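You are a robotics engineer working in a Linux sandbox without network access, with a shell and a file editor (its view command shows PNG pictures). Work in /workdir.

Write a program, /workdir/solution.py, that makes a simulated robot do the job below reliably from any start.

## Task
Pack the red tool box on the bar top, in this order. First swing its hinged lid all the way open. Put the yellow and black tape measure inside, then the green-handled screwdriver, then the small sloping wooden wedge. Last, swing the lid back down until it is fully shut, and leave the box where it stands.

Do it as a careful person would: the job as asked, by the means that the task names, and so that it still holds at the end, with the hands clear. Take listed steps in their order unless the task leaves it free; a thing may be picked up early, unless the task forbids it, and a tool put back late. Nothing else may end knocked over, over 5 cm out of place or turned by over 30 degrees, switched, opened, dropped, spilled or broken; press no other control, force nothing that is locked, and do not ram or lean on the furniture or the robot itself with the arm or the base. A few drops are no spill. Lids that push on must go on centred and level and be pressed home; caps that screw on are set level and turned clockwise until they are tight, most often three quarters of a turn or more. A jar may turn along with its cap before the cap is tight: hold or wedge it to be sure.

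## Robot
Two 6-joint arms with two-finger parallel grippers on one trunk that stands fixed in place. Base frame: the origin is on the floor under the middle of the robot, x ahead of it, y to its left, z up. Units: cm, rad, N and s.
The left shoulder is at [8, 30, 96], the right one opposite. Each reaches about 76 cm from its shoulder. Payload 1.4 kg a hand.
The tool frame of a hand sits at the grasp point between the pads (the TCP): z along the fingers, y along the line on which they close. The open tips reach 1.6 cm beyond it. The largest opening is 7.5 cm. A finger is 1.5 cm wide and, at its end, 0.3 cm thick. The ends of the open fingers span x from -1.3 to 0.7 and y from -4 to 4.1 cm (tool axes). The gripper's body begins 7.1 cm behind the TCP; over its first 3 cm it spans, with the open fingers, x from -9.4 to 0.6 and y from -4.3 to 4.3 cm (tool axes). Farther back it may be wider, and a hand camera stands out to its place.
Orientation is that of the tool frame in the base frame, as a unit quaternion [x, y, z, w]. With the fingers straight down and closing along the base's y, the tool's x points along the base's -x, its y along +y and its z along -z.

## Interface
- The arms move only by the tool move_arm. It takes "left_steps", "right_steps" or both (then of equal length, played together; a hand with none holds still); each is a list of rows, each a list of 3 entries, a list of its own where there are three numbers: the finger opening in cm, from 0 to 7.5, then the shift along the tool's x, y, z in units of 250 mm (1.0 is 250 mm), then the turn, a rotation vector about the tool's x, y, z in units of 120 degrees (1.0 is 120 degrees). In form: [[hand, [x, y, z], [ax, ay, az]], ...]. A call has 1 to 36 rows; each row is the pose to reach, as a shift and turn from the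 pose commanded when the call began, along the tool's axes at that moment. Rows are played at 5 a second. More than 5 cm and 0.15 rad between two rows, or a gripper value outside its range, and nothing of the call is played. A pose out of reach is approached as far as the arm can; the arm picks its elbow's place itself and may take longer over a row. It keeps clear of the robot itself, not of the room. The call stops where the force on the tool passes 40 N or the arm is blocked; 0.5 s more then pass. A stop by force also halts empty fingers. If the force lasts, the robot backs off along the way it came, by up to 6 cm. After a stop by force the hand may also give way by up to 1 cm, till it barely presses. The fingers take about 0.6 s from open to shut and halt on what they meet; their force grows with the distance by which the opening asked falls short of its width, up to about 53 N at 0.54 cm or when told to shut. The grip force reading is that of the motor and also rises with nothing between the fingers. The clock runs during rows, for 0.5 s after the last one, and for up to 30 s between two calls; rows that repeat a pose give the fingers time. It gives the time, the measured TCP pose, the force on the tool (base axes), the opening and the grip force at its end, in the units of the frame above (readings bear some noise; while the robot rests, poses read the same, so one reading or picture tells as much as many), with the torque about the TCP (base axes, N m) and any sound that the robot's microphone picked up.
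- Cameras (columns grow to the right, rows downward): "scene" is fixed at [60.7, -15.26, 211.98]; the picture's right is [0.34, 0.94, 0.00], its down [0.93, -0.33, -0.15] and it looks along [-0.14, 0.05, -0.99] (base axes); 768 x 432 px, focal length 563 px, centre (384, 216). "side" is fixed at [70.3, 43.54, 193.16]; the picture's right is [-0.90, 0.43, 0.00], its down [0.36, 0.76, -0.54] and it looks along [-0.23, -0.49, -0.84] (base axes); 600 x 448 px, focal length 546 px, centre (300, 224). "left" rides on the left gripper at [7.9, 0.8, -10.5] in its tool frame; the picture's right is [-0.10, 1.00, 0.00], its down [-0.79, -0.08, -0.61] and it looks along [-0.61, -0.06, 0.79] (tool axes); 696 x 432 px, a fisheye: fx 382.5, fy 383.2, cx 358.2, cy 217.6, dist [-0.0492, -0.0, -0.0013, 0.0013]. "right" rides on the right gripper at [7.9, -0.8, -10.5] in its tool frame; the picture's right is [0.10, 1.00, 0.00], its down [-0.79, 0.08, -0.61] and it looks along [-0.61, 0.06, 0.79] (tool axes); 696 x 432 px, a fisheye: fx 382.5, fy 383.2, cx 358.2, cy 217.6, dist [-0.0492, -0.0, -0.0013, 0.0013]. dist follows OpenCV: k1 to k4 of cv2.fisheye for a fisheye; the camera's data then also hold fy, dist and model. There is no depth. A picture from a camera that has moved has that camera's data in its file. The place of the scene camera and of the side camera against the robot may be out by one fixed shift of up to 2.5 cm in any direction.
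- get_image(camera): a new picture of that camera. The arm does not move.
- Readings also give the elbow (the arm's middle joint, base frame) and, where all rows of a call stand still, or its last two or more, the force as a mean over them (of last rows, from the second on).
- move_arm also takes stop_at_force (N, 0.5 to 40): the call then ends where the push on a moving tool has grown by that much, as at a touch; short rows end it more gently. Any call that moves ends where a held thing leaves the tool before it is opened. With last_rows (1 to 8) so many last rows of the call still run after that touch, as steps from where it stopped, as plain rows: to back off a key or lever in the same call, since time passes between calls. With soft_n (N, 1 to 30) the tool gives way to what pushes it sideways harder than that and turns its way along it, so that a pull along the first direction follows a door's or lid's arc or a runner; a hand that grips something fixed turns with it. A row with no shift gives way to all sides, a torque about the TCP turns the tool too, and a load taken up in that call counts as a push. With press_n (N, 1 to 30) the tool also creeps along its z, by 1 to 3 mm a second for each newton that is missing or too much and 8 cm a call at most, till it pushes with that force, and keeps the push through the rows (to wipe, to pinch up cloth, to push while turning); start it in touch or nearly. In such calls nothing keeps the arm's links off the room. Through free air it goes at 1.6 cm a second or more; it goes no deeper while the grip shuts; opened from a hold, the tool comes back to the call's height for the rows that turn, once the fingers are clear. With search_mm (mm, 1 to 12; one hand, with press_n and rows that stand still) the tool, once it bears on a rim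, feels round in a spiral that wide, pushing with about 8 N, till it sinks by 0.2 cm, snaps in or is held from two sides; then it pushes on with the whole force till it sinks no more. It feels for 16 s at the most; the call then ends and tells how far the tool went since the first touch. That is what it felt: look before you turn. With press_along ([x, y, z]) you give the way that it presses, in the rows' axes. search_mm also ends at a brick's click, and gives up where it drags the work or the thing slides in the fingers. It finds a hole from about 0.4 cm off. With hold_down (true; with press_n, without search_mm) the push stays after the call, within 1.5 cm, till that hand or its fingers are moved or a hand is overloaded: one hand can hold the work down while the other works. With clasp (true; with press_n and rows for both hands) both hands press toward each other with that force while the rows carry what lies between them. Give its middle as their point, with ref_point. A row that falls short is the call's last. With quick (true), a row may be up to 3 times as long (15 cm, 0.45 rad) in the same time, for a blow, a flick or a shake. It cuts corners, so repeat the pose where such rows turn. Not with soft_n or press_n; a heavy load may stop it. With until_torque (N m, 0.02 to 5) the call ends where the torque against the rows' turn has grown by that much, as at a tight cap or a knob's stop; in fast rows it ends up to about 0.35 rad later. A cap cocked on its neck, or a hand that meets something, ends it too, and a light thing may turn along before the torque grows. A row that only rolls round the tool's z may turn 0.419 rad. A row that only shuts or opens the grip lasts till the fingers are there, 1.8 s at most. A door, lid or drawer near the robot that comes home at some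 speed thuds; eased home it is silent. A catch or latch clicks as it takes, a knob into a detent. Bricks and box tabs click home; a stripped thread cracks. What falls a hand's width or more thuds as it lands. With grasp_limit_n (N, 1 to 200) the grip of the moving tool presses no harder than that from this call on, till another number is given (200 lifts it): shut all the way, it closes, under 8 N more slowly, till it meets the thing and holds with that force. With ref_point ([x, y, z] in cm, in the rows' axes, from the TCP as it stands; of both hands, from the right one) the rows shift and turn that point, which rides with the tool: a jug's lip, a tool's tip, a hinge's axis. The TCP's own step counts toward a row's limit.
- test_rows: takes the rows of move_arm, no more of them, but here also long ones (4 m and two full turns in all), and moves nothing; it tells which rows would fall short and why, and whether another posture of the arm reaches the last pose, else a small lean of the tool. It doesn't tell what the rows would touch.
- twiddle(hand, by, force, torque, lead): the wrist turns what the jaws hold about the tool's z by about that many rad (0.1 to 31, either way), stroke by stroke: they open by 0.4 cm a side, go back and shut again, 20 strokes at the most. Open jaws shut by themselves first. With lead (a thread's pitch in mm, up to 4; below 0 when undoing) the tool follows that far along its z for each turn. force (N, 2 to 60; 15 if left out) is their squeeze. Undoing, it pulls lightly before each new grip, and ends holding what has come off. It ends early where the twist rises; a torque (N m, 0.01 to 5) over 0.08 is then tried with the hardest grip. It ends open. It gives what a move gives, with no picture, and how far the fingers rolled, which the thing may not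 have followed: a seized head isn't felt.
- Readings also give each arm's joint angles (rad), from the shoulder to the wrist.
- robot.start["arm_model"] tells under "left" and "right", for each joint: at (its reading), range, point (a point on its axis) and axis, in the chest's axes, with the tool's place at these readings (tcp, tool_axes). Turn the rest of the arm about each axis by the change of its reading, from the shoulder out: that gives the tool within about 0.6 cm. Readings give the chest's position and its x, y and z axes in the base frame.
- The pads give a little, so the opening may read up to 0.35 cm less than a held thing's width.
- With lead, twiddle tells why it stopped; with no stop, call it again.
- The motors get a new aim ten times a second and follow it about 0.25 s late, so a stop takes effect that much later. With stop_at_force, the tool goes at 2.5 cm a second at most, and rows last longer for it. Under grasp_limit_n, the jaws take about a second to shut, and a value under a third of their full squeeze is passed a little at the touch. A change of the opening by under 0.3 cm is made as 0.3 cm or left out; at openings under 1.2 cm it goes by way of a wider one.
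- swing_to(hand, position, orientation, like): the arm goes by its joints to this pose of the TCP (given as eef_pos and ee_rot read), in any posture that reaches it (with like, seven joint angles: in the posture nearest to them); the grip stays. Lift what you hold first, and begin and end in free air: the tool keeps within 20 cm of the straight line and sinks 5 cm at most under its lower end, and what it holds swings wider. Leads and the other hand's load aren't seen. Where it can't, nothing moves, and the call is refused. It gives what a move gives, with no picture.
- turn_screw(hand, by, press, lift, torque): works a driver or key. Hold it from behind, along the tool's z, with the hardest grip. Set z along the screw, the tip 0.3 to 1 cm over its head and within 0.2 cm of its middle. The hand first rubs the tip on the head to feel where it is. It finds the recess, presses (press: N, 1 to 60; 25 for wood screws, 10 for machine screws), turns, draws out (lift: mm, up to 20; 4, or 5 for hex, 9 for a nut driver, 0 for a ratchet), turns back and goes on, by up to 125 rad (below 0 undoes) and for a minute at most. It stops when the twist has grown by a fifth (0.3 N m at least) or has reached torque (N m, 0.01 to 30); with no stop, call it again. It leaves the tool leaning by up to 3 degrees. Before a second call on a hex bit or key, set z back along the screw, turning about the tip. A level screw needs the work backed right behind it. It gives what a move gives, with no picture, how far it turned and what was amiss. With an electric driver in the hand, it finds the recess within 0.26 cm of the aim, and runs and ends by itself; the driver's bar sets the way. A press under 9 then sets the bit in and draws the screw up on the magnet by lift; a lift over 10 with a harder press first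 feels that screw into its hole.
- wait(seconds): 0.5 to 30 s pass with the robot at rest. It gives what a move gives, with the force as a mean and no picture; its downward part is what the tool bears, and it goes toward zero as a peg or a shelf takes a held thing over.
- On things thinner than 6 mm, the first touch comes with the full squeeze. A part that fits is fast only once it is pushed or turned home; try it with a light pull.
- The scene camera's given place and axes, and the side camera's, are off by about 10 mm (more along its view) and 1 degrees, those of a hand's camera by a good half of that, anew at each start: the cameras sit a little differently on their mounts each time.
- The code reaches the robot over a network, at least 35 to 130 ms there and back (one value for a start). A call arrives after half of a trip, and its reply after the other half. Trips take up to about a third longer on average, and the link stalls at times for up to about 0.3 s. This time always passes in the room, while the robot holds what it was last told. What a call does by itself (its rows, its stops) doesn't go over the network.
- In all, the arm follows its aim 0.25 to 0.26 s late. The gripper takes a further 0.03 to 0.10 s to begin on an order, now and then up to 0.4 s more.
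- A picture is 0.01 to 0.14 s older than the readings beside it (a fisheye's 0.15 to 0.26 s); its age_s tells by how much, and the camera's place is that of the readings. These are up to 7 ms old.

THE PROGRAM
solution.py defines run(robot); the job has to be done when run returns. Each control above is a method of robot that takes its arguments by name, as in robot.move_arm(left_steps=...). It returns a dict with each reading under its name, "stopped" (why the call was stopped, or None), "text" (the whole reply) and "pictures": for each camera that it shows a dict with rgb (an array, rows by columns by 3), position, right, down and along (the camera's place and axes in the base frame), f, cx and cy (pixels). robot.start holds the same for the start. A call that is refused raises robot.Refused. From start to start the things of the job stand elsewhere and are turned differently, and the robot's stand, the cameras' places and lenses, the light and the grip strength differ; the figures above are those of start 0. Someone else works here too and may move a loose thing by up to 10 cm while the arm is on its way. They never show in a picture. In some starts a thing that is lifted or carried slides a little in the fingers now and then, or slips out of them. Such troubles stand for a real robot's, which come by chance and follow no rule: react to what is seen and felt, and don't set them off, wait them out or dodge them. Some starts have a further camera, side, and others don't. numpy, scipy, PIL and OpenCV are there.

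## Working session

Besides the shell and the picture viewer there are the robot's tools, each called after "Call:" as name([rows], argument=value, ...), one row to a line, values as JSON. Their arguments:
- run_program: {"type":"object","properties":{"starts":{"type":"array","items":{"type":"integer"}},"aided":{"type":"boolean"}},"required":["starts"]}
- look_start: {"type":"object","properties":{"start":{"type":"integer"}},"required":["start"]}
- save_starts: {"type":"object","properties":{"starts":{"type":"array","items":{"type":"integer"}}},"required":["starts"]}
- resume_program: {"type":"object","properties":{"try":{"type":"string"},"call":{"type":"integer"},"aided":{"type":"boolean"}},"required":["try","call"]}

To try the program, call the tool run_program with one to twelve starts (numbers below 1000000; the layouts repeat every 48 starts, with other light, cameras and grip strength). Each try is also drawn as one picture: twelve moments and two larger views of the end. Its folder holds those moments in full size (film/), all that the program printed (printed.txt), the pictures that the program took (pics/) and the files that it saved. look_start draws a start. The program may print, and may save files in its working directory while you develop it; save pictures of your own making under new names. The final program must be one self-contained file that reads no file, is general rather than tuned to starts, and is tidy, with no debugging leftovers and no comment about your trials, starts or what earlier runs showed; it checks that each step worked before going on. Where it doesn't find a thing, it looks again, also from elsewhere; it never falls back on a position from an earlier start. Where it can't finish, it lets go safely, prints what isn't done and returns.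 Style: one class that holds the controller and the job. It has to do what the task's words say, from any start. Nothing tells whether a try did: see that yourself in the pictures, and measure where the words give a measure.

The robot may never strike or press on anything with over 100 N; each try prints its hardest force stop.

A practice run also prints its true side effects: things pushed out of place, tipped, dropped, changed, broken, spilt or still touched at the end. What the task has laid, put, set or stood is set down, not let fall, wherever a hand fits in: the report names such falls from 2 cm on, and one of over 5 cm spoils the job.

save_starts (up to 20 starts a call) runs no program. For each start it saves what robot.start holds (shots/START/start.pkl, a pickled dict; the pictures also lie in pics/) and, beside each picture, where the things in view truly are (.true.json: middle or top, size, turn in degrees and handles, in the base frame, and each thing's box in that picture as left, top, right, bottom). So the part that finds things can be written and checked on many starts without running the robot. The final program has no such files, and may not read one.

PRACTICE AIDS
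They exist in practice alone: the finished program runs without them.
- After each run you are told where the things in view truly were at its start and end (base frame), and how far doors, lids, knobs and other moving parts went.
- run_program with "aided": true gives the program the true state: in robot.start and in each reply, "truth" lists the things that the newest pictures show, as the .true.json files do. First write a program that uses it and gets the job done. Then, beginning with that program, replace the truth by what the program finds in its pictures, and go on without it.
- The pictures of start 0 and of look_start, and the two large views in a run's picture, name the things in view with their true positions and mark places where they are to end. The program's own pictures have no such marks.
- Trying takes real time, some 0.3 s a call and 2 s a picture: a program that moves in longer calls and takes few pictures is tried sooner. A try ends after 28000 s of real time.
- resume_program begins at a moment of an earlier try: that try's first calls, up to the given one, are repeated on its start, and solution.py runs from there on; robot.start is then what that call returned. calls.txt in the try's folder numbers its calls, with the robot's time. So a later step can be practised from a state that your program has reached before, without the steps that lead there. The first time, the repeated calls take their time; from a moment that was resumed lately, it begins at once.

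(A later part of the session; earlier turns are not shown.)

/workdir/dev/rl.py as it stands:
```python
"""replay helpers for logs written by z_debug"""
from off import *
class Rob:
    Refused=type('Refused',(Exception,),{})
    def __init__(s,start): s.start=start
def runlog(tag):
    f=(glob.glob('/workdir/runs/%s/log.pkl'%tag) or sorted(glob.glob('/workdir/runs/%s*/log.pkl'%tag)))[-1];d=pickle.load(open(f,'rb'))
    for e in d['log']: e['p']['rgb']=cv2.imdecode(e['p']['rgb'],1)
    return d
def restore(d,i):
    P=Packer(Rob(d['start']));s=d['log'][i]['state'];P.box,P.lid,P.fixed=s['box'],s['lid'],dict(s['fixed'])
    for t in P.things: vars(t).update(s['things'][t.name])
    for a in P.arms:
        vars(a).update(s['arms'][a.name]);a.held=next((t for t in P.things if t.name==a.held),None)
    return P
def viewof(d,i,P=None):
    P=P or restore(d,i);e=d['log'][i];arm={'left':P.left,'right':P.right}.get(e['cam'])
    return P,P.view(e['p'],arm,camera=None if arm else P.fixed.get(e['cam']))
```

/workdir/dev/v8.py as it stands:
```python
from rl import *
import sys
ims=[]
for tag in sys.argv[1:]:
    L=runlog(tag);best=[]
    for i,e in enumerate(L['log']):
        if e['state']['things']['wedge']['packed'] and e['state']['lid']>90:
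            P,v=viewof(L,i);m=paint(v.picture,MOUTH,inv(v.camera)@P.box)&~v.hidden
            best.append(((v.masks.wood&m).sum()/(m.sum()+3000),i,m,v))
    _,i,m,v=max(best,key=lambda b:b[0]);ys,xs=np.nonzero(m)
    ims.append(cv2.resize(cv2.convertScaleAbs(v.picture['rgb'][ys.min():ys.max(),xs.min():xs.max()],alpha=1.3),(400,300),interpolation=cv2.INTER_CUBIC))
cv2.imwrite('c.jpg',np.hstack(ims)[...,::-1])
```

View /workdir/dev/c.jpg

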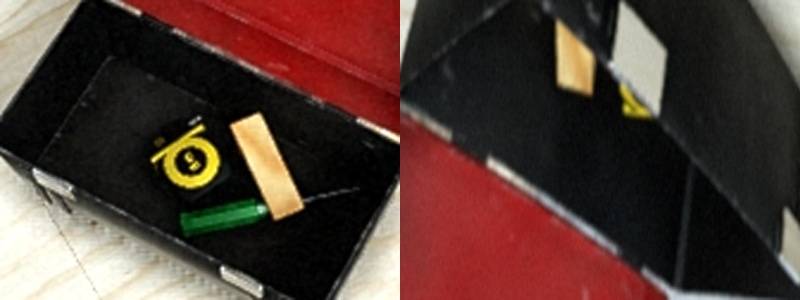

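Call:
run_program(starts=[344000,345777,347555,349332,351111,352889,354667,356444,358223])

```text
start 344000: the program ran to its end; ended at 609 s after 212 calls; force stops 0; side effects: none; picture: runs/035_start344000/film.png
truly, at the start (base frame, cm): tool box lid middle [57.9, 14.2, 106.2], turned to -0.0 degrees (shut 0.0, open 105.0); tape measure middle [46.2, 48.4, 91.7], turned 56.0 degrees; tool box middle [58.0, 14.1, 95.6], turned -150.0 degrees; cross head screwdriver middle [70.5, -17.9, 90.8], turned -10.0 degrees; pine wedge middle [43.4, 30.4, 92.0], turned 30.0 degrees; cooler door lock middle [35.1, -32.0, 85.1], turned to 0.0 degrees (shut 90.0, open 0.0); tape measure lock middle [47.8, 52.9, 91.7], slid to 0.0 (shut 0.0, open 1.3); dishwasher start button middle [35.0, 58.0, 81.9], slid to -0.0 (shut 0.0, open 0.2); tape hook middle [51.6, 50.1, 91.7], slid to -0.0 (shut 0.0, open 60.0); mixer bottle middle [53.0, -27.0, 70.4], turned -50.0 degrees; cancel button middle [35.0, 67.5, 81.5], slid to -0.0 (shut 0.0, open 0.2); cooler can door middle [37.2, -31.4, 49.4], turned to 0.0 degrees (shut 0.0, open 100.0); rinse program button middle [35.0, 72.4, 81.5], slid to -0.0 (shut 0.0, open 0.2); beer bottle middle [56.1, 7.2, 64.9], turned -90.0 degrees; plywood offcut middle [67.5, -54.7, 90.4], turned -87.0 degrees
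truly, at the end (base frame, cm): tool box lid middle [58.0, 14.1, 106.2], turned to -0.0 degrees (shut 0.0, open 105.0); tape measure middle [66.1, 16.0, 92.1], turned 2.0 degrees; tool box middle [58.0, 14.0, 95.6], turned -150.0 degrees; cross head screwdriver middle [60.2, 19.4, 91.2], turned 37.0 degrees; pine wedge middle [56.1, 10.6, 92.4], turned 11.0 degrees; cooler door lock middle [35.1, -32.0, 85.1], turned to 0.0 degrees (shut 90.0, open 0.0)
truly, parts that move: tool box lid turns from 0 (shut) to 105 (open) degrees: -0 at the start, -0 to 105 on the way, -0 at the end; cooler door lock turns from 90 (shut) to 0 (open) degrees: 0 at the start, 0 to 0 on the way, 0 at the end; tape measure lock slides from 0 (shut) to 13 (open) mm: 0 at the start, 0 to 0 on the way, 0 at the end; dishwasher start button slides from 0 (shut) to 2 (open) mm: -0 at the start, -0 to -0 on the way, -0 at the end; tape hook slides from 0 (shut) to 600 (open) mm: -0 at the start, -0 to -0 on the way, -0 at the end; cancel button slides from 0 (shut) to 2 (open) mm: -0 at the start, -0 to -0 on the way, -0 at the end; cooler can door turns from 0 (shut) to 100 (open) degrees: 0 at the start, 0 to 0 on the way, 0 at the end; rinse program button slides from 0 (shut) to 2 (open) mm: -0 at the start, -0 to -0 on the way, -0 at the end
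Done: the box is packed and shut.
calls 212 clock 609 cpu 212

start 345777: the program ran to its end; ended at 505 s after 174 calls; force stops 0; side effects: none; picture: runs/035_start345777/film.png
truly, at the start (base frame, cm): tool box lid middle [52.9, 2.7, 106.2], turned to -0.0 degrees (shut 0.0, open 105.0); tape measure middle [46.0, 41.2, 91.7], turned -163.0 degrees; tool box middle [53.0, 2.6, 95.6], turned -150.0 degrees; cross head screwdriver middle [45.0, -28.7, 90.8], turned -76.0 degrees; pine wedge middle [38.4, 18.8, 92.0], turned 30.0 degrees; tape measure lock middle [41.9, 38.7, 91.7], slid to 0.0 (shut 0.0, open 1.3); tape hook middle [40.8, 43.3, 91.7], slid to -0.0 (shut 0.0, open 60.0); cooler door lock middle [30.1, -22.0, 85.1], turned to 0.0 degrees (shut 90.0, open 0.0); dishwasher start button middle [30.0, 68.0, 81.9], slid to -0.0 (shut 0.0, open 0.2)
truly, at the end (base frame, cm): tool box lid middle [53.0, 2.6, 106.2], turned to -0.0 degrees (shut 0.0, open 105.0); tape measure middle [62.7, 7.9, 92.1], turned -171.0 degrees; tool box middle [53.0, 2.6, 95.6], turned -150.0 degrees; cross head screwdriver middle [51.9, -2.1, 91.2], turned -163.0 degrees; pine wedge middle [50.2, 3.4, 92.4], turned 27.0 degrees; cooler door lock middle [30.1, -22.0, 85.1], turned to 0.0 degrees (shut 90.0, open 0.0)
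truly, parts that move: tool box lid turns from 0 (shut) to 105 (open) degrees: -0 at the start, -0 to 105 on the way, -0 at the end; tape measure lock slides from 0 (shut) to 13 (open) mm: 0 at the start, 0 to 0 on the way, 0 at the end; tape hook slides from 0 (shut) to 600 (open) mm: -0 at the start, -0 to -0 on the way, -0 at the end; cooler door lock turns from 90 (shut) to 0 (open) degrees: 0 at the start, 0 to 0 on the way, 0 at the end; dishwasher start button slides from 0 (shut) to 2 (open) mm: -0 at the start, -0 to -0 on the way, -0 at the end; cooler top wine rack slides from 0 (shut) to 300 (open) mm: 0 at the start, 0 to 0 on the way, 0 at the end; cancel button slides from 0 (shut) to 2 (open) mm: -0 at the start, -0 to -0 on the way, -0 at the end; cooler can door turns from 0 (shut) to 100 (open) degrees: 0 at the start, 0 to 0 on the way, 0 at the end
Done: the box is packed and shut.
calls 174 clock 505 cpu 179

start 347555: the program ran to its end; ended at 497 s after 180 calls; force stops 0; side effects: none; picture: runs/035_start347555/film.png
truly, at the start (base frame, cm): tool box lid middle [57.9, 7.1, 106.2], turned to -0.0 degrees (shut 0.0, open 105.0); tape measure middle [45.9, 45.7, 91.7], turned 131.0 degrees; tool box middle [58.0, 7.0, 95.6], turned -150.0 degrees; cross head screwdriver middle [49.1, -26.9, 90.8], turned 126.0 degrees; pine wedge middle [43.4, 23.3, 92.0], turned 30.0 degrees; cooler door lock middle [35.1, -32.0, 85.1], turned to 0.0 degrees (shut 90.0, open 0.0); tape measure lock middle [42.0, 48.4, 91.7], slid to 0.0 (shut 0.0, open 1.3); tape hook middle [45.7, 51.2, 91.7], slid to -0.0 (shut 0.0, open 60.0); dishwasher start button middle [35.0, 58.0, 81.9], slid to -0.0 (shut 0.0, open 0.2); mixer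 bottle middle [53.0, -27.0, 70.4], turned -50.0 degrees; cancel button middle [35.0, 67.5, 81.5], slid to -0.0 (shut 0.0, open 0.2); cooler can door middle [37.2, -31.4, 49.4], turned to 0.0 degrees (shut 0.0, open 100.0); beer bottle middle [56.1, 7.2, 64.9], turned -90.0 degrees
truly, at the end (base frame, cm): tool box lid middle [58.0, 7.0, 106.2], turned to -0.0 degrees (shut 0.0, open 105.0); tape measure middle [66.7, 11.8, 92.1], turned -171.0 degrees; tool box middle [58.0, 7.0, 95.6], turned -150.0 degrees; cross head screwdriver middle [56.5, -0.5, 91.2], turned -142.0 degrees; pine wedge middle [55.5, 6.6, 92.4], turned 14.0 degrees; cooler door lock middle [35.1, -32.0, 85.1], turned to 0.0 degrees (shut 90.0, open 0.0)
truly, parts that move: tool box lid turns from 0 (shut) to 105 (open) degrees: -0 at the start, -0 to 105 on the way, -0 at the end; cooler door lock turns from 90 (shut) to 0 (open) degrees: 0 at the start, 0 to 0 on the way, 0 at the end; tape measure lock slides from 0 (shut) to 13 (open) mm: 0 at the start, 0 to 0 on the way, 0 at the end; tape hook slides from 0 (shut) to 600 (open) mm: -0 at the start, -0 to -0 on the way, -0 at the end; dishwasher start button slides from 0 (shut) to 2 (open) mm: -0 at the start, -0 to -0 on the way, -0 at the end; cancel button slides from 0 (shut) to 2 (open) mm: -0 at the start, -0 to -0 on the way, -0 at the end; cooler can door turns from 0 (shut) to 100 (open) degrees: 0 at the start, 0 to 0 on the way, 0 at the end; cooler top wine rack slides from 0 (shut) to 300 (open) mm: 0 at the start, 0 to 0 on the way, 0 at the end
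Done: the box is packed and shut.
calls 180 clock 497 cpu 170

start 349332: the program ran to its end; ended at 510 s after 186 calls; force stops 0; side effects: none; picture: runs/035_start349332/film.png
truly, at the start (base frame, cm): tool box lid middle [57.9, 10.5, 106.2], turned to -0.0 degrees (shut 0.0, open 105.0); tape measure middle [53.1, 38.4, 91.7], turned 22.0 degrees; tool box middle [58.0, 10.4, 95.6], turned -150.0 degrees; cross head screwdriver middle [50.8, -33.8, 90.8], turned 7.0 degrees; pine wedge middle [43.4, 26.7, 92.0], turned 30.0 degrees; cooler door lock middle [35.1, -22.0, 85.1], turned to 0.0 degrees (shut 90.0, open 0.0); tape measure lock middle [56.9, 41.3, 91.7], slid to 0.0 (shut 0.0, open 1.3); tape hook middle [58.4, 36.8, 91.7], slid to -0.0 (shut 0.0, open 60.0); mixer bottle middle [53.0, -17.0, 70.4], turned -50.0 degrees; drink can middle [57.9, -25.3, 65.4], turned -90.0 degrees; dishwasher start button middle [35.0, 68.0, 81.9], slid to -0.0 (shut 0.0, open 0.2); cooler can door middle [37.2, -21.4, 49.4], turned to 0.0 degrees (shut 0.0, open 100.0); cooler top wine rack middle [64.4, 7.8, 71.0], slid to 0.0 (shut 0.0, open 30.0); cooler wine door middle [37.2, 9.2, 49.4], turned to 0.0 degrees (shut 0.0, open 100.0)
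truly, at the end (base frame, cm): tool box lid middle [58.0, 10.5, 106.2], turned to -0.0 degrees (shut 0.0, open 105.0); tape measure middle [66.8, 15.4, 92.1], turned 11.0 degrees; tool box middle [58.0, 10.4, 95.6], turned -150.0 degrees; cross head screwdriver middle [60.9, 14.1, 93.9], turned 61.0 degrees; pine wedge middle [53.4, 12.1, 92.4], turned 36.0 degrees; cooler door lock middle [35.1, -22.0, 85.1], turned to 0.0 degrees (shut 90.0, open 0.0)
truly, parts that move: tool box lid turns from 0 (shut) to 105 (open) degrees: -0 at the start, -0 to 105 on the way, -0 at the end; cooler door lock turns from 90 (shut) to 0 (open) degrees: 0 at the start, 0 to 0 on the way, 0 at the end; tape measure lock slides from 0 (shut) to 13 (open) mm: 0 at the start, 0 to 0 on the way, 0 at the end; tape hook slides from 0 (shut) to 600 (open) mm: -0 at the start, -0 to -0 on the way, -0 at the end; dishwasher start button slides from 0 (shut) to 2 (open) mm: -0 at the start, -0 to -0 on the way, -0 at the end; cooler can door turns from 0 (shut) to 100 (open) degrees: 0 at the start, 0 to 0 on the way, 0 at the end; cooler top wine rack slides from 0 (shut) to 300 (open) mm: 0 at the start, 0 to 0 on the way, 0 at the end; cooler wine door turns from 0 (shut) to 100 (open) degrees: 0 at the start, 0 to 0 on the way, 0 at the end
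Done: the box is packed and shut.
calls 186 clock 510 cpu 163

start 351111: the program ran to its end; ended at 773 s after 227 calls; force stops 0; side effects: none; picture: runs/035_start351111/film.png
truly, at the start (base frame, cm): tool box lid middle [62.9, 14.3, 106.2], turned to -0.0 degrees (shut 0.0, open 105.0); tape measure middle [57.3, 46.8, 91.7], turned -120.0 degrees; tool box middle [63.0, 14.2, 95.6], turned -150.0 degrees; cross head screwdriver middle [55.4, -13.6, 90.8], turned 18.0 degrees; pine wedge middle [48.4, 30.5, 92.0], turned 30.0 degrees; cooler door lock middle [40.1, -27.0, 85.1], turned to 0.0 degrees (shut 90.0, open 0.0); tape hook middle [52.1, 44.8, 91.7], slid to -0.0 (shut 0.0, open 60.0); tape measure lock middle [56.0, 42.2, 91.7], slid to 0.0 (shut 0.0, open 1.3); mixer bottle middle [58.0, -22.0, 70.4], turned -50.0 degrees; dishwasher start button middle [40.0, 63.0, 81.9], slid to -0.0 (shut 0.0, open 0.2); drink can middle [62.9, -30.3, 65.4], turned -90.0 degrees; cooler can door middle [42.2, -26.4, 49.4], turned to 0.0 degrees (shut 0.0, open 100.0); cancel button middle [40.0, 72.5, 81.5], slid to -0.0 (shut 0.0, open 0.2); beer bottle middle [61.1, 12.2, 64.9], turned -90.0 degrees
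truly, at the end (base frame, cm): tool box lid middle [62.9, 14.3, 106.2], turned to -0.0 degrees (shut 0.0, open 105.0); tape measure middle [68.5, 14.2, 92.1], turned 177.0 degrees; tool box middle [63.0, 14.2, 95.6], turned -150.0 degrees; cross head screwdriver middle [64.5, 19.8, 91.2], turned 38.0 degrees; pine wedge middle [59.2, 9.8, 92.4], turned -10.0 degrees; cooler door lock middle [40.1, -27.0, 85.1], turned to 0.0 degrees (shut 90.0, open 0.0); dishwasher start button middle [40.0, 63.0, 81.9], slid to -0.0 (shut 0.0, open 0.2); tape hook middle [64.4, 17.9, 92.1], slid to -0.0 (shut 0.0, open 60.0); tape measure lock middle [63.8, 13.2, 92.1], slid to 0.0 (shut 0.0, open 1.3)
truly, parts that move: tool box lid turns from 0 (shut) to 105 (open) degrees: -0 at the start, -0 to 105 on the way, -0 at the end; cooler door lock turns from 90 (shut) to 0 (open) degrees: 0 at the start, 0 to 0 on the way, 0 at the end; tape hook slides from 0 (shut) to 600 (open) mm: -0 at the start, -0 to -0 on the way, -0 at the end; tape measure lock slides from 0 (shut) to 13 (open) mm: 0 at the start, 0 to 0 on the way, 0 at the end; dishwasher start button slides from 0 (shut) to 2 (open) mm: -0 at the start, -0 to -0 on the way, -0 at the end; cooler can door turns from 0 (shut) to 100 (open) degrees: 0 at the start, 0 to 0 on the way, 0 at the end; cancel button slides from 0 (shut) to 2 (open) mm: -0 at the start, -0 to -0 on the way, -0 at the end; cooler top wine rack slides from 0 (shut) to 300 (open) mm: 0 at the start, 0 to 0 on the way, 0 at the end
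Done: the box is packed and shut.
calls 227 clock 773 cpu 370

start 352889: the program ran to its end; ended at 561 s after 207 calls; force stops 0; side effects: none; picture: runs/035_start352889/film.png
truly, at the start (base frame, cm): tool box lid middle [62.9, 15.3, 106.2], turned to -0.0 degrees (shut 0.0, open 105.0); tape measure middle [49.4, 43.8, 91.7], turned -53.0 degrees; tool box middle [63.0, 15.2, 95.6], turned -150.0 degrees; cross head screwdriver middle [50.4, -29.9, 90.8], turned -134.0 degrees; pine wedge middle [48.4, 31.5, 92.0], turned 30.0 degrees; cooler door lock middle [40.1, -22.0, 85.1], turned to 0.0 degrees (shut 90.0, open 0.0); tape hook middle [49.1, 38.3, 91.7], slid to -0.0 (shut 0.0, open 60.0); tape measure lock middle [53.1, 40.8, 91.7], slid to 0.0 (shut 0.0, open 1.3); mixer bottle middle [58.0, -17.0, 70.4], turned -50.0 degrees; dishwasher start button middle [40.0, 68.0, 81.9], slid to -0.0 (shut 0.0, open 0.2); drink can middle [62.9, -25.3, 65.4], turned -90.0 degrees; cooler can door middle [42.2, -21.4, 49.4], turned to 0.0 degrees (shut 0.0, open 100.0)
truly, at the end (base frame, cm): tool box lid middle [62.9, 15.3, 106.2], turned to -0.0 degrees (shut 0.0, open 105.0); tape measure middle [67.6, 14.3, 92.1], turned -3.0 degrees; tool box middle [63.0, 15.2, 95.6], turned -150.0 degrees; cross head screwdriver middle [56.9, 10.3, 91.2], turned 170.0 degrees; pine wedge middle [56.2, 15.7, 92.4], turned 19.0 degrees; cooler door lock middle [40.1, -22.0, 85.1], turned to 0.0 degrees (shut 90.0, open 0.0)
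truly, parts that move: tool box lid turns from 0 (shut) to 105 (open) degrees: -0 at the start, -0 to 105 on the way, -0 at the end; cooler door lock turns from 90 (shut) to 0 (open) degrees: 0 at the start, 0 to 0 on the way, 0 at the end; tape hook slides from 0 (shut) to 600 (open) mm: -0 at the start, -0 to -0 on the way, -0 at the end; tape measure lock slides from 0 (shut) to 13 (open) mm: 0 at the start, 0 to 0 on the way, 0 at the end; dishwasher start button slides from 0 (shut) to 2 (open) mm: -0 at the start, -0 to -0 on the way, -0 at the end; cooler can door turns from 0 (shut) to 100 (open) degrees: 0 at the start, 0 to 0 on the way, 0 at the end; cooler top wine rack slides from 0 (shut) to 300 (open) mm: 0 at the start, 0 to 0 on the way, 0 at the end; cancel button slides from 0 (shut) to 2 (open) mm: -0 at the start, -0 to -0 on the way, -0 at the end
Done: the box is packed and shut.
calls 207 clock 561 cpu 187

start 354667: the program ran to its end; ended at 519 s after 192 calls; force stops 0; side effects: none; picture: runs/035_start354667/film.png
truly, at the start (base frame, cm): tool box lid middle [57.9, 5.2, 106.2], turned to -0.0 degrees (shut 0.0, open 105.0); tape measure middle [50.0, 36.6, 91.7], turned -137.0 degrees; tool box middle [58.0, 5.1, 95.6], turned -150.0 degrees; cross head screwdriver middle [51.3, -30.2, 90.8], turned -65.0 degrees; pine wedge middle [43.4, 21.4, 92.0], turned 30.0 degrees; cooler door lock middle [35.1, -27.0, 85.1], turned to 0.0 degrees (shut 90.0, open 0.0); dishwasher start button middle [35.0, 63.0, 81.9], slid to -0.0 (shut 0.0, open 0.2); cooler can door middle [37.2, -26.4, 49.4], turned to 0.0 degrees (shut 0.0, open 100.0); cancel button middle [35.0, 72.5, 81.5], slid to -0.0 (shut 0.0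, open 0.2)
truly, at the end (base frame, cm): tool box lid middle [58.0, 5.1, 106.2], turned to -0.0 degrees (shut 0.0, open 105.0); tape measure middle [64.4, 5.1, 92.1], turned 172.0 degrees; tool box middle [58.1, 5.0, 95.6], turned -150.0 degrees; cross head screwdriver middle [51.7, 0.5, 91.2], turned 173.0 degrees; pine wedge middle [52.8, 5.0, 92.4], turned 11.0 degrees; cooler door lock middle [35.1, -27.0, 85.1], turned to 0.0 degrees (shut 90.0, open 0.0)
truly, parts that move: tool box lid turns from 0 (shut) to 105 (open) degrees: -0 at the start, -0 to 105 on the way, -0 at the end; cooler door lock turns from 90 (shut) to 0 (open) degrees: 0 at the start, 0 to 0 on the way, 0 at the end; dishwasher start button slides from 0 (shut) to 2 (open) mm: -0 at the start, -0 to -0 on the way, -0 at the end; cooler can door turns from 0 (shut) to 100 (open) degrees: 0 at the start, 0 to 0 on the way, 0 at the end; cancel button slides from 0 (shut) to 2 (open) mm: -0 at the start, -0 to -0 on the way, -0 at the end; tape hook slides from 0 (shut) to 600 (open) mm: -0 at the start, -0 to -0 on the way, -0 at the end; tape measure lock slides from 0 (shut) to 13 (open) mm: 0 at the start, 0 to 0 on the way, 0 at the end; cooler top wine rack slides from 0 (shut) to 300 (open) mm: 0 at the start, 0 to 0 on the way, 0 at the end
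Done: the box is packed and shut.
calls 192 clock 519 cpu 174

start 356444: the program ran to its end; ended at 516 s after 179 calls; force stops 0; side effects: none; picture: runs/035_start356444/film.png
truly, at the start (base frame, cm): tool box lid middle [57.9, 9.0, 106.2], turned to -0.0 degrees (shut 0.0, open 105.0); tape measure middle [58.3, 43.3, 91.7], turned -173.0 degrees; tool box middle [58.0, 8.9, 95.6], turned -150.0 degrees; cross head screwdriver middle [62.7, -33.9, 90.8], turned -56.0 degrees; pine wedge middle [43.4, 25.2, 92.0], turned 30.0 degrees; cooler door lock middle [35.1, -32.0, 85.1], turned to 0.0 degrees (shut 90.0, open 0.0); tape measure lock middle [53.8, 41.5, 91.7], slid to 0.0 (shut 0.0, open 1.3); tape hook middle [53.6, 46.2, 91.7], slid to -0.0 (shut 0.0, open 60.0); dishwasher start button middle [35.0, 58.0, 81.9], slid to -0.0 (shut 0.0, open 0.2); mixer bottle middle [53.0, -27.0, 70.4], turned -50.0 degrees; drink can middle [57.9, -35.3, 65.4], turned -90.0 degrees; cancel button middle [35.0, 67.5, 81.5], slid to -0.0 (shut 0.0, open 0.2); cooler can door middle [37.2, -31.4, 49.4], turned to 0.0 degrees (shut 0.0, open 100.0); beer bottle middle [56.1, 7.2, 64.9], turned -90.0 degrees
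truly, at the end (base frame, cm): tool box lid middle [57.9, 9.0, 106.2], turned to -0.0 degrees (shut 0.0, open 105.0); tape measure middle [69.2, 11.9, 92.1], turned -177.0 degrees; tool box middle [58.0, 8.9, 95.6], turned -150.0 degrees; cross head screwdriver middle [57.5, 17.4, 91.2], turned 30.0 degrees; pine wedge middle [54.6, 6.3, 92.4], turned 2.0 degrees; cooler door lock middle [35.1, -32.0, 85.1], turned to 0.0 degrees (shut 90.0, open 0.0)
truly, parts that move: tool box lid turns from 0 (shut) to 105 (open) degrees: -0 at the start, -0 to 105 on the way, -0 at the end; cooler door lock turns from 90 (shut) to 0 (open) degrees: 0 at the start, 0 to 0 on the way, 0 at the end; tape measure lock slides from 0 (shut) to 13 (open) mm: 0 at the start, 0 to 0 on the way, -0 at the end; tape hook slides from 0 (shut) to 600 (open) mm: -0 at the start, -0 to -0 on the way, -0 at the end; dishwasher start button slides from 0 (shut) to 2 (open) mm: -0 at the start, -0 to -0 on the way, -0 at the end; cancel button slides from 0 (shut) to 2 (open) mm: -0 at the start, -0 to -0 on the way, -0 at the end; cooler can door turns from 0 (shut) to 100 (open) degrees: 0 at the start, 0 to 0 on the way, 0 at the end; half driven screw slides from 0 (shut) to 16 (open) mm: 9.6 at the start, 9.6 to 9.6 on the way, 9.6 at the end
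Done: the box is packed and shut.
calls 179 clock 516 cpu 189

start 358223: the program ran to its end; ended at 550 s after 190 calls; force stops 0; side effects: none; picture: runs/035_start358223/film.png
truly, at the start (base frame, cm): tool box lid middle [52.9, 5.1, 106.2], turned to -0.0 degrees (shut 0.0, open 105.0); tape measure middle [51.7, 34.9, 91.7], turned 23.0 degrees; tool box middle [53.0, 5.0, 95.6], turned -150.0 degrees; cross head screwdriver middle [49.8, -39.2, 90.8], turned -115.0 degrees; pine wedge middle [38.4, 21.3, 92.0], turned 30.0 degrees; cooler door lock middle [30.1, -27.0, 85.1], turned to 0.0 degrees (shut 90.0, open 0.0); tape measure lock middle [55.5, 37.8, 91.7], slid to 0.0 (shut 0.0, open 1.3); tape hook middle [57.0, 33.3, 91.7], slid to -0.0 (shut 0.0, open 60.0); dishwasher start button middle [30.0, 63.0, 81.9], slid to -0.0 (shut 0.0, open 0.2); plywood offcut middle [62.5, -63.8, 90.4], turned -87.0 degrees
truly, at the end (base frame, cm): tool box lid middle [52.9, 5.1, 106.2], turned to -0.0 degrees (shut 0.0, open 105.0); tape measure middle [63.1, 10.6, 92.1], turned 11.0 degrees; tool box middle [53.0, 5.0, 95.6], turned -150.0 degrees; cross head screwdriver middle [51.2, -2.2, 91.2], turned -141.0 degrees; pine wedge middle [49.5, 5.0, 92.4], turned 15.0 degrees; cooler door lock middle [30.1, -27.0, 85.1], turned to 0.0 degrees (shut 90.0, open 0.0)
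truly, parts that move: tool box lid turns from 0 (shut) to 105 (open) degrees: -0 at the start, -0 to 105 on the way, -0 at the end; cooler door lock turns from 90 (shut) to 0 (open) degrees: 0 at the start, 0 to 0 on the way, 0 at the end; tape measure lock slides from 0 (shut) to 13 (open) mm: 0 at the start, 0 to 0 on the way, 0 at the end; tape hook slides from 0 (shut) to 600 (open) mm: -0 at the start, -0 to -0 on the way, -0 at the end; dishwasher start button slides from 0 (shut) to 2 (open) mm: -0 at the start, -0 to -0 on the way, -0 at the end; cooler top wine rack slides from 0 (shut) to 300 (open) mm: 0 at the start, 0 to 0 on the way, 0 at the end; half driven screw slides from 0 (shut) to 16 (open) mm: 9.6 at the start, 9.6 to 9.6 on the way, 9.6 at the end; cooler fourth wine rack slides from 0 (shut) to 300 (open) mm: 0 at the start, 0 to 0 on the way, 0 at the end
Done: the box is packed and shut.
calls 190 clock 550 cpu 212
```

```bash
cd /workdir && for r in runs/035_*; do ./dg.py $(basename $r) | sed -E 's/H[0-9]+\([^)]*\)/H/g; s/(H )+/H /g; s/ [-+][0-9]+//g' | tr '\n' ' ' | tr -s ' ' | cut -c1-400; done; grep -v "^\[[ 0-9.]*\] *\. " runs/035_start349332/trace.txt | awk '/> pack\(screw/,/> pack\(wedge/' | awk '/> put/,0' | cut -c1-170 | head -24; cd dev; OMP_NUM_THREADS=1 python v8.py 035_start349332 035_start351111
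```

```text
035_start344000 open: a2.25 a0.30 tape: Ldirect0.4 H scre: Rstage3.5 H Ldirect0.3 H wedg: Ldirect0.7 H in shut: a0.08 a0.54 !!['heard: click'] 
035_start345777 open: a0.30 tape: Ldirect0.4 H in scre: Rdirect1.9 H wedg: Ldirect0.9 H in shut: a0.35 a0.63 !!['heard: click'] 
035_start347555 open: a0.21 tape: Ldirect0.5 H in scre: Rdirect2.3 H wedg: Ldirect0.5 H shut: a0.85 a0.51 !!['heard: click'] 
035_start349332 open: a2.17 a-0.21 tape: Ldirect0.4 H in scre: Rdirect3.2 H in wedg: Ldirect1.7 H shut: a0.19 a0.53 !!['heard: click'] 
035_start351111 open: a0.23 tape: Ldirect3.0 F:confirm F:pick Lstage3.1 F:confirm F:pick Ldrag0[-7.38 5.24]4.4 F:confirm Ldirect2.6 H in scre: Rstage4.1 H Ldirect1.3 H wedg: Ldirect1.5 H in shut: a0.02 a0.58 !!['heard: click'] 
035_start352889 open: a-0.12 tape: Ldirect0.9 H in scre: Rstage4.0 H Ldirect1.2 H wedg: Ldirect2.2 H shut: a0.08 a0.59 !!['heard: click'] 
035_start354667 open: a0.00 tape: Ldirect0.6 H in scre: Rdirect2.3 H wedg: Ldirect1.9 H shut: a0.56 a0.60 !!['heard: click'] 
035_start356444 open: a-0.15 tape: Ldirect0.3 H in scre: Rdirect4.0 H in wedg: Ldirect0.4 H in shut: a0.15 a0.54 !!['heard: click'] 
035_start358223 open: a0.23 tape: Ldirect0.3 F:pick Ldirect2.3 H in scre: Rdirect0.4 H wedg: Ldirect0.3 H in shut: a0.46 a0.34 !!['heard: click'] 
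[110  309.2]   > put(right, 3.90, None, <function Packer.foresight.<locals>.rate at 0x7f500517ca40>)
[110  309.2]     = landings(right, screwdriver, arr(1, 4, 4), 3.90, 24, None, <function Packer.foresight.<locals>.rate at 0x7f500517ca40>) -> n=24 [4.67 5.44 4.67]  (4s c
[112  328.8]     = travel(right, [ 0.77  0.75  1.04 -0.07  1.68 -0.04], 3) -> True miss [-0.26 -0.04  0.2   0.   -0.01  0.  ] w 2.48 (5s cpu)
[112  328.8]     = holds(right) -> True w 2.48 s0.00 in_hand [-2.34  2.34 -2.56] 
[112  328.8]     > lower(right, arr(11, 6))
[112  328.8]       = settle(right, 0.40, 2) -> True miss [-0.26 -0.04  0.2   0.   -0.01  0.  ] w 2.48 
[113  332.6]       = holds(right) -> True w 2.48 s0.00 in_hand [-2.34  2.34 -2.56] 
[113  332.6]       = settle(right, 0.30, 3) -> True miss [ 0.06  0.03  0.14  0.    0.   -0.  ] w 2.48 
[114  335.2]       = slide(right, <[58.29  8.11 92.95] z[ 0.76  0.37 -0.53]>, 0.70, [0. 0. 0.]) -> True miss [-0.1  -0.14  0.13  0.01 -0.01 -0.  ] w 2.48 
[114  335.2]     < lower -> True  
[114  335.2]     > let_go(right, arr(11, 6), 3.90)
[114  335.2]       > release(right, 3.90)
[116  338.2]         = grip(right, 3.90) -> None miss [-0.03  0.04  0.09  0.   -0.    0.  ] w 3.88 
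[116  338.2]       < release -> None  
[117  342.5]     < let_go -> None  
[117  342.5]   < put -> True  (11s cpu)
[117  342.5]   > locate(screwdriver)
[118  342.5]     picture 30 left
[118  342.5]     = sight(view, screwdriver) -> False <[60.15 10.64 93.19] z[-0.56  0.1   0.82]> yaw 57 
[118  342.5]     = shows_inside(view, screwdriver) -> False  
[119  342.5]     picture 31 left
[119  342.5]     = sight(view, screwdriver) -> False <[60.15 10.64 93.19] z[-0.56  0.1   0.82]> yaw 57 
[119  342.5]     = shows_inside(view, screwdriver) -> False  
[120  351.7]     = travel(right, [-0.24 -0.26  1.53  1.43  1.46 -0.21]) -> True miss [ 0.03  0.07  0.14 -0.01  0.01 -0.  ] w 3.88 (4s cpu)
```

View /workdir/dev/c.jpg

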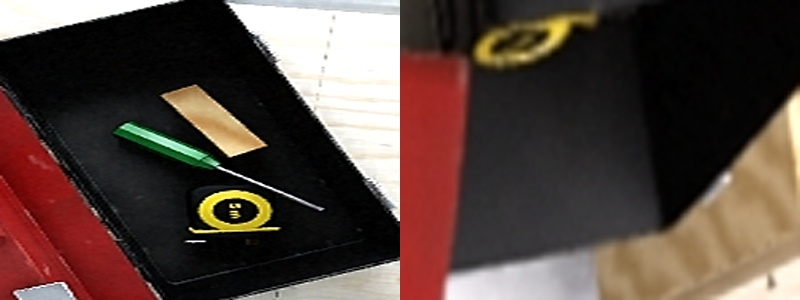

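```bash
cd /workdir && ls runs | tail -15 && grep -nE "sight\(view, tape|confirm|< plan|survey" runs/035_start351111/trace.txt | cut -c1-260 | head -60; cat runs/035_start351111/printed.txt | head -40
```

```text
034_start333331
034_start335109
034_start336888
034_start338668
034_start340446
034_start342223
035_start344000
035_start345777
035_start347555
035_start349332
035_start351111
035_start352889
035_start354667
035_start356444
035_start358223
1:[  0    0.0] > survey()
21:[ 12   18.5]   = sight(view, tape measure) -> False  (3s cpu)
27:[ 14   25.2]   = sight(view, tape measure) -> False  
71:[ 38   95.6] < survey -> None  (30s cpu)
157:[ 72  178.3]     = sight(view, tape measure) -> False  (5s cpu)
159:[ 73  178.3]     = sight(view, tape measure) -> False  (6s cpu)
161:[ 74  178.3]     = sight(view, tape measure) -> False  
163:[ 75  178.3]     = sight(view, tape measure) -> True <[57.61 42.89 91.87] z[ 0. -0.  1.]> yaw -120 
168:[ 75  178.3]   < plan -> move(left direct cost 3.0)  (10s cpu)
179:[ 78  224.5]       = sight(view, tape measure) -> False <[57.61 42.89 91.87] z[ 0. -0.  1.]> yaw -120 (10s cpu)
181:[ 79  224.5]       = sight(view, tape measure) -> False <[57.61 42.89 91.87] z[ 0. -0.  1.]> yaw -120 (10s cpu)
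182:[ 79  224.5]     = confirm(left, tape measure) -> False  (21s cpu)
186:[ 80  224.5]     = sight(view, tape measure) -> False <[57.61 42.89 91.87] z[ 0. -0.  1.]> yaw -120 (10s cpu)
190:[ 82  259.3]     = sight(view, tape measure) -> False <[57.61 42.89 91.87] z[ 0. -0.  1.]> yaw -120 (11s cpu)
192:[ 83  259.3]     = sight(view, tape measure) -> False <[57.61 42.89 91.87] z[ 0. -0.  1.]> yaw -120 
194:[ 84  259.3]     = sight(view, tape measure) -> True <[57.46 43.1  91.96] z[ 0. -0.  1.]> yaw -125 
199:[ 84  259.3]   < plan -> move(left stage<[50.77 59.54 89.5 ] z[0. 0. 1.]> cost 3.1)  (21s cpu)
206:[ 87  297.3]       = sight(view, tape measure) -> False <[57.46 43.1  91.96] z[ 0. -0.  1.]> yaw -125 (12s cpu)
208:[ 88  297.3]       = sight(view, tape measure) -> False <[57.46 43.1  91.96] z[ 0. -0.  1.]> yaw -125 (10s cpu)
209:[ 88  297.3]     = confirm(left, tape measure) -> False  (22s cpu)
213:[ 89  297.3]     = sight(view, tape measure) -> False <[57.46 43.1  91.96] z[ 0. -0.  1.]> yaw -125 (10s cpu)
217:[ 91  333.5]     = sight(view, tape measure) -> False <[57.46 43.1  91.96] z[ 0. -0.  1.]> yaw -125 (9s cpu)
219:[ 92  333.5]     = sight(view, tape measure) -> False <[57.46 43.1  91.96] z[ 0. -0.  1.]> yaw -125 
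221:[ 93  333.5]     = sight(view, tape measure) -> True <[58.61 42.   91.16] z[ 0. -0.  1.]> yaw -121 
236:[ 96  350.4]   < plan -> move(left drag0[-7.38  5.24] cost 4.4)  (30s cpu)
243:[ 99  385.3]       = sight(view, tape measure) -> True <[57.3  48.02 91.76] z[-0. -0.  1.]> yaw -120 (2s cpu)
244:[ 99  385.3]     = confirm(left, tape measure) -> False  (2s cpu)
250:[101  390.2]     = sight(view, tape measure) -> True <[57.26 48.01 91.79] z[-0.  0.  1.]> yaw -121 
255:[101  390.2]   < plan -> move(left direct cost 2.6)  (8s cpu)
266:[104  420.5]       = sight(view, tape measure) -> True <[57.12 48.19 91.65] z[ 0. -0.  1.]> yaw -120 
267:[104  420.5]     = confirm(left, tape measure) -> True  
272:[106  422.8]       = sight(view, tape measure) -> True <[57.22 48.32 91.7 ] z[-0.   -0.01  1.  ]> yaw -120 
273:[106  422.8]     = confirm(left, tape measure) -> True  
312:[119  462.4]     = sight(view, tape measure) -> False <[68.96 15.54 93.77] z[-0.38  0.01  0.92]> yaw 178 
319:[122  467.9]     = sight(view, tape measure) -> False <[68.96 15.54 93.77] z[-0.38  0.01  0.92]> yaw 178 
322:[123  467.9]     = sight(view, tape measure) -> False <[68.96 15.54 93.77] z[-0.38  0.01  0.92]> yaw 178 (4s cpu)
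325:[124  467.9]     = sight(view, tape measure) -> False <[68.96 15.54 93.77] z[-0.38  0.01  0.92]> yaw 178 
328:[125  467.9]     = sight(view, tape measure) -> False <[68.96 15.54 93.77] z[-0.38  0.01  0.92]> yaw 178 (6s cpu)
342:[126  467.9]   < plan -> move(right stage<[48.22 -6.8  89.5 ] z[0. 0. 1.]> cost 4.1)  (28s cpu)
350:[129  512.1]     = confirm(right, screwdriver) -> True  
357:[132  515.0]     = confirm(right, screwdriver) -> True  
398:[143  541.3]   < plan -> move(left direct cost 1.3)  (8s cpu)
412:[148  576.4]     = confirm(left, screwdriver) -> True  
418:[150  578.6]     = confirm(left, screwdriver) -> True  
474:[167  631.9]   < plan -> move(left direct cost 1.5)  (8s cpu)
482:[170  645.0]     = confirm(left, wedge) -> True  
488:[172  647.3]     = confirm(left, wedge) -> True  
Done: the box is packed and shut.
calls 227 clock 773 cpu 370
```

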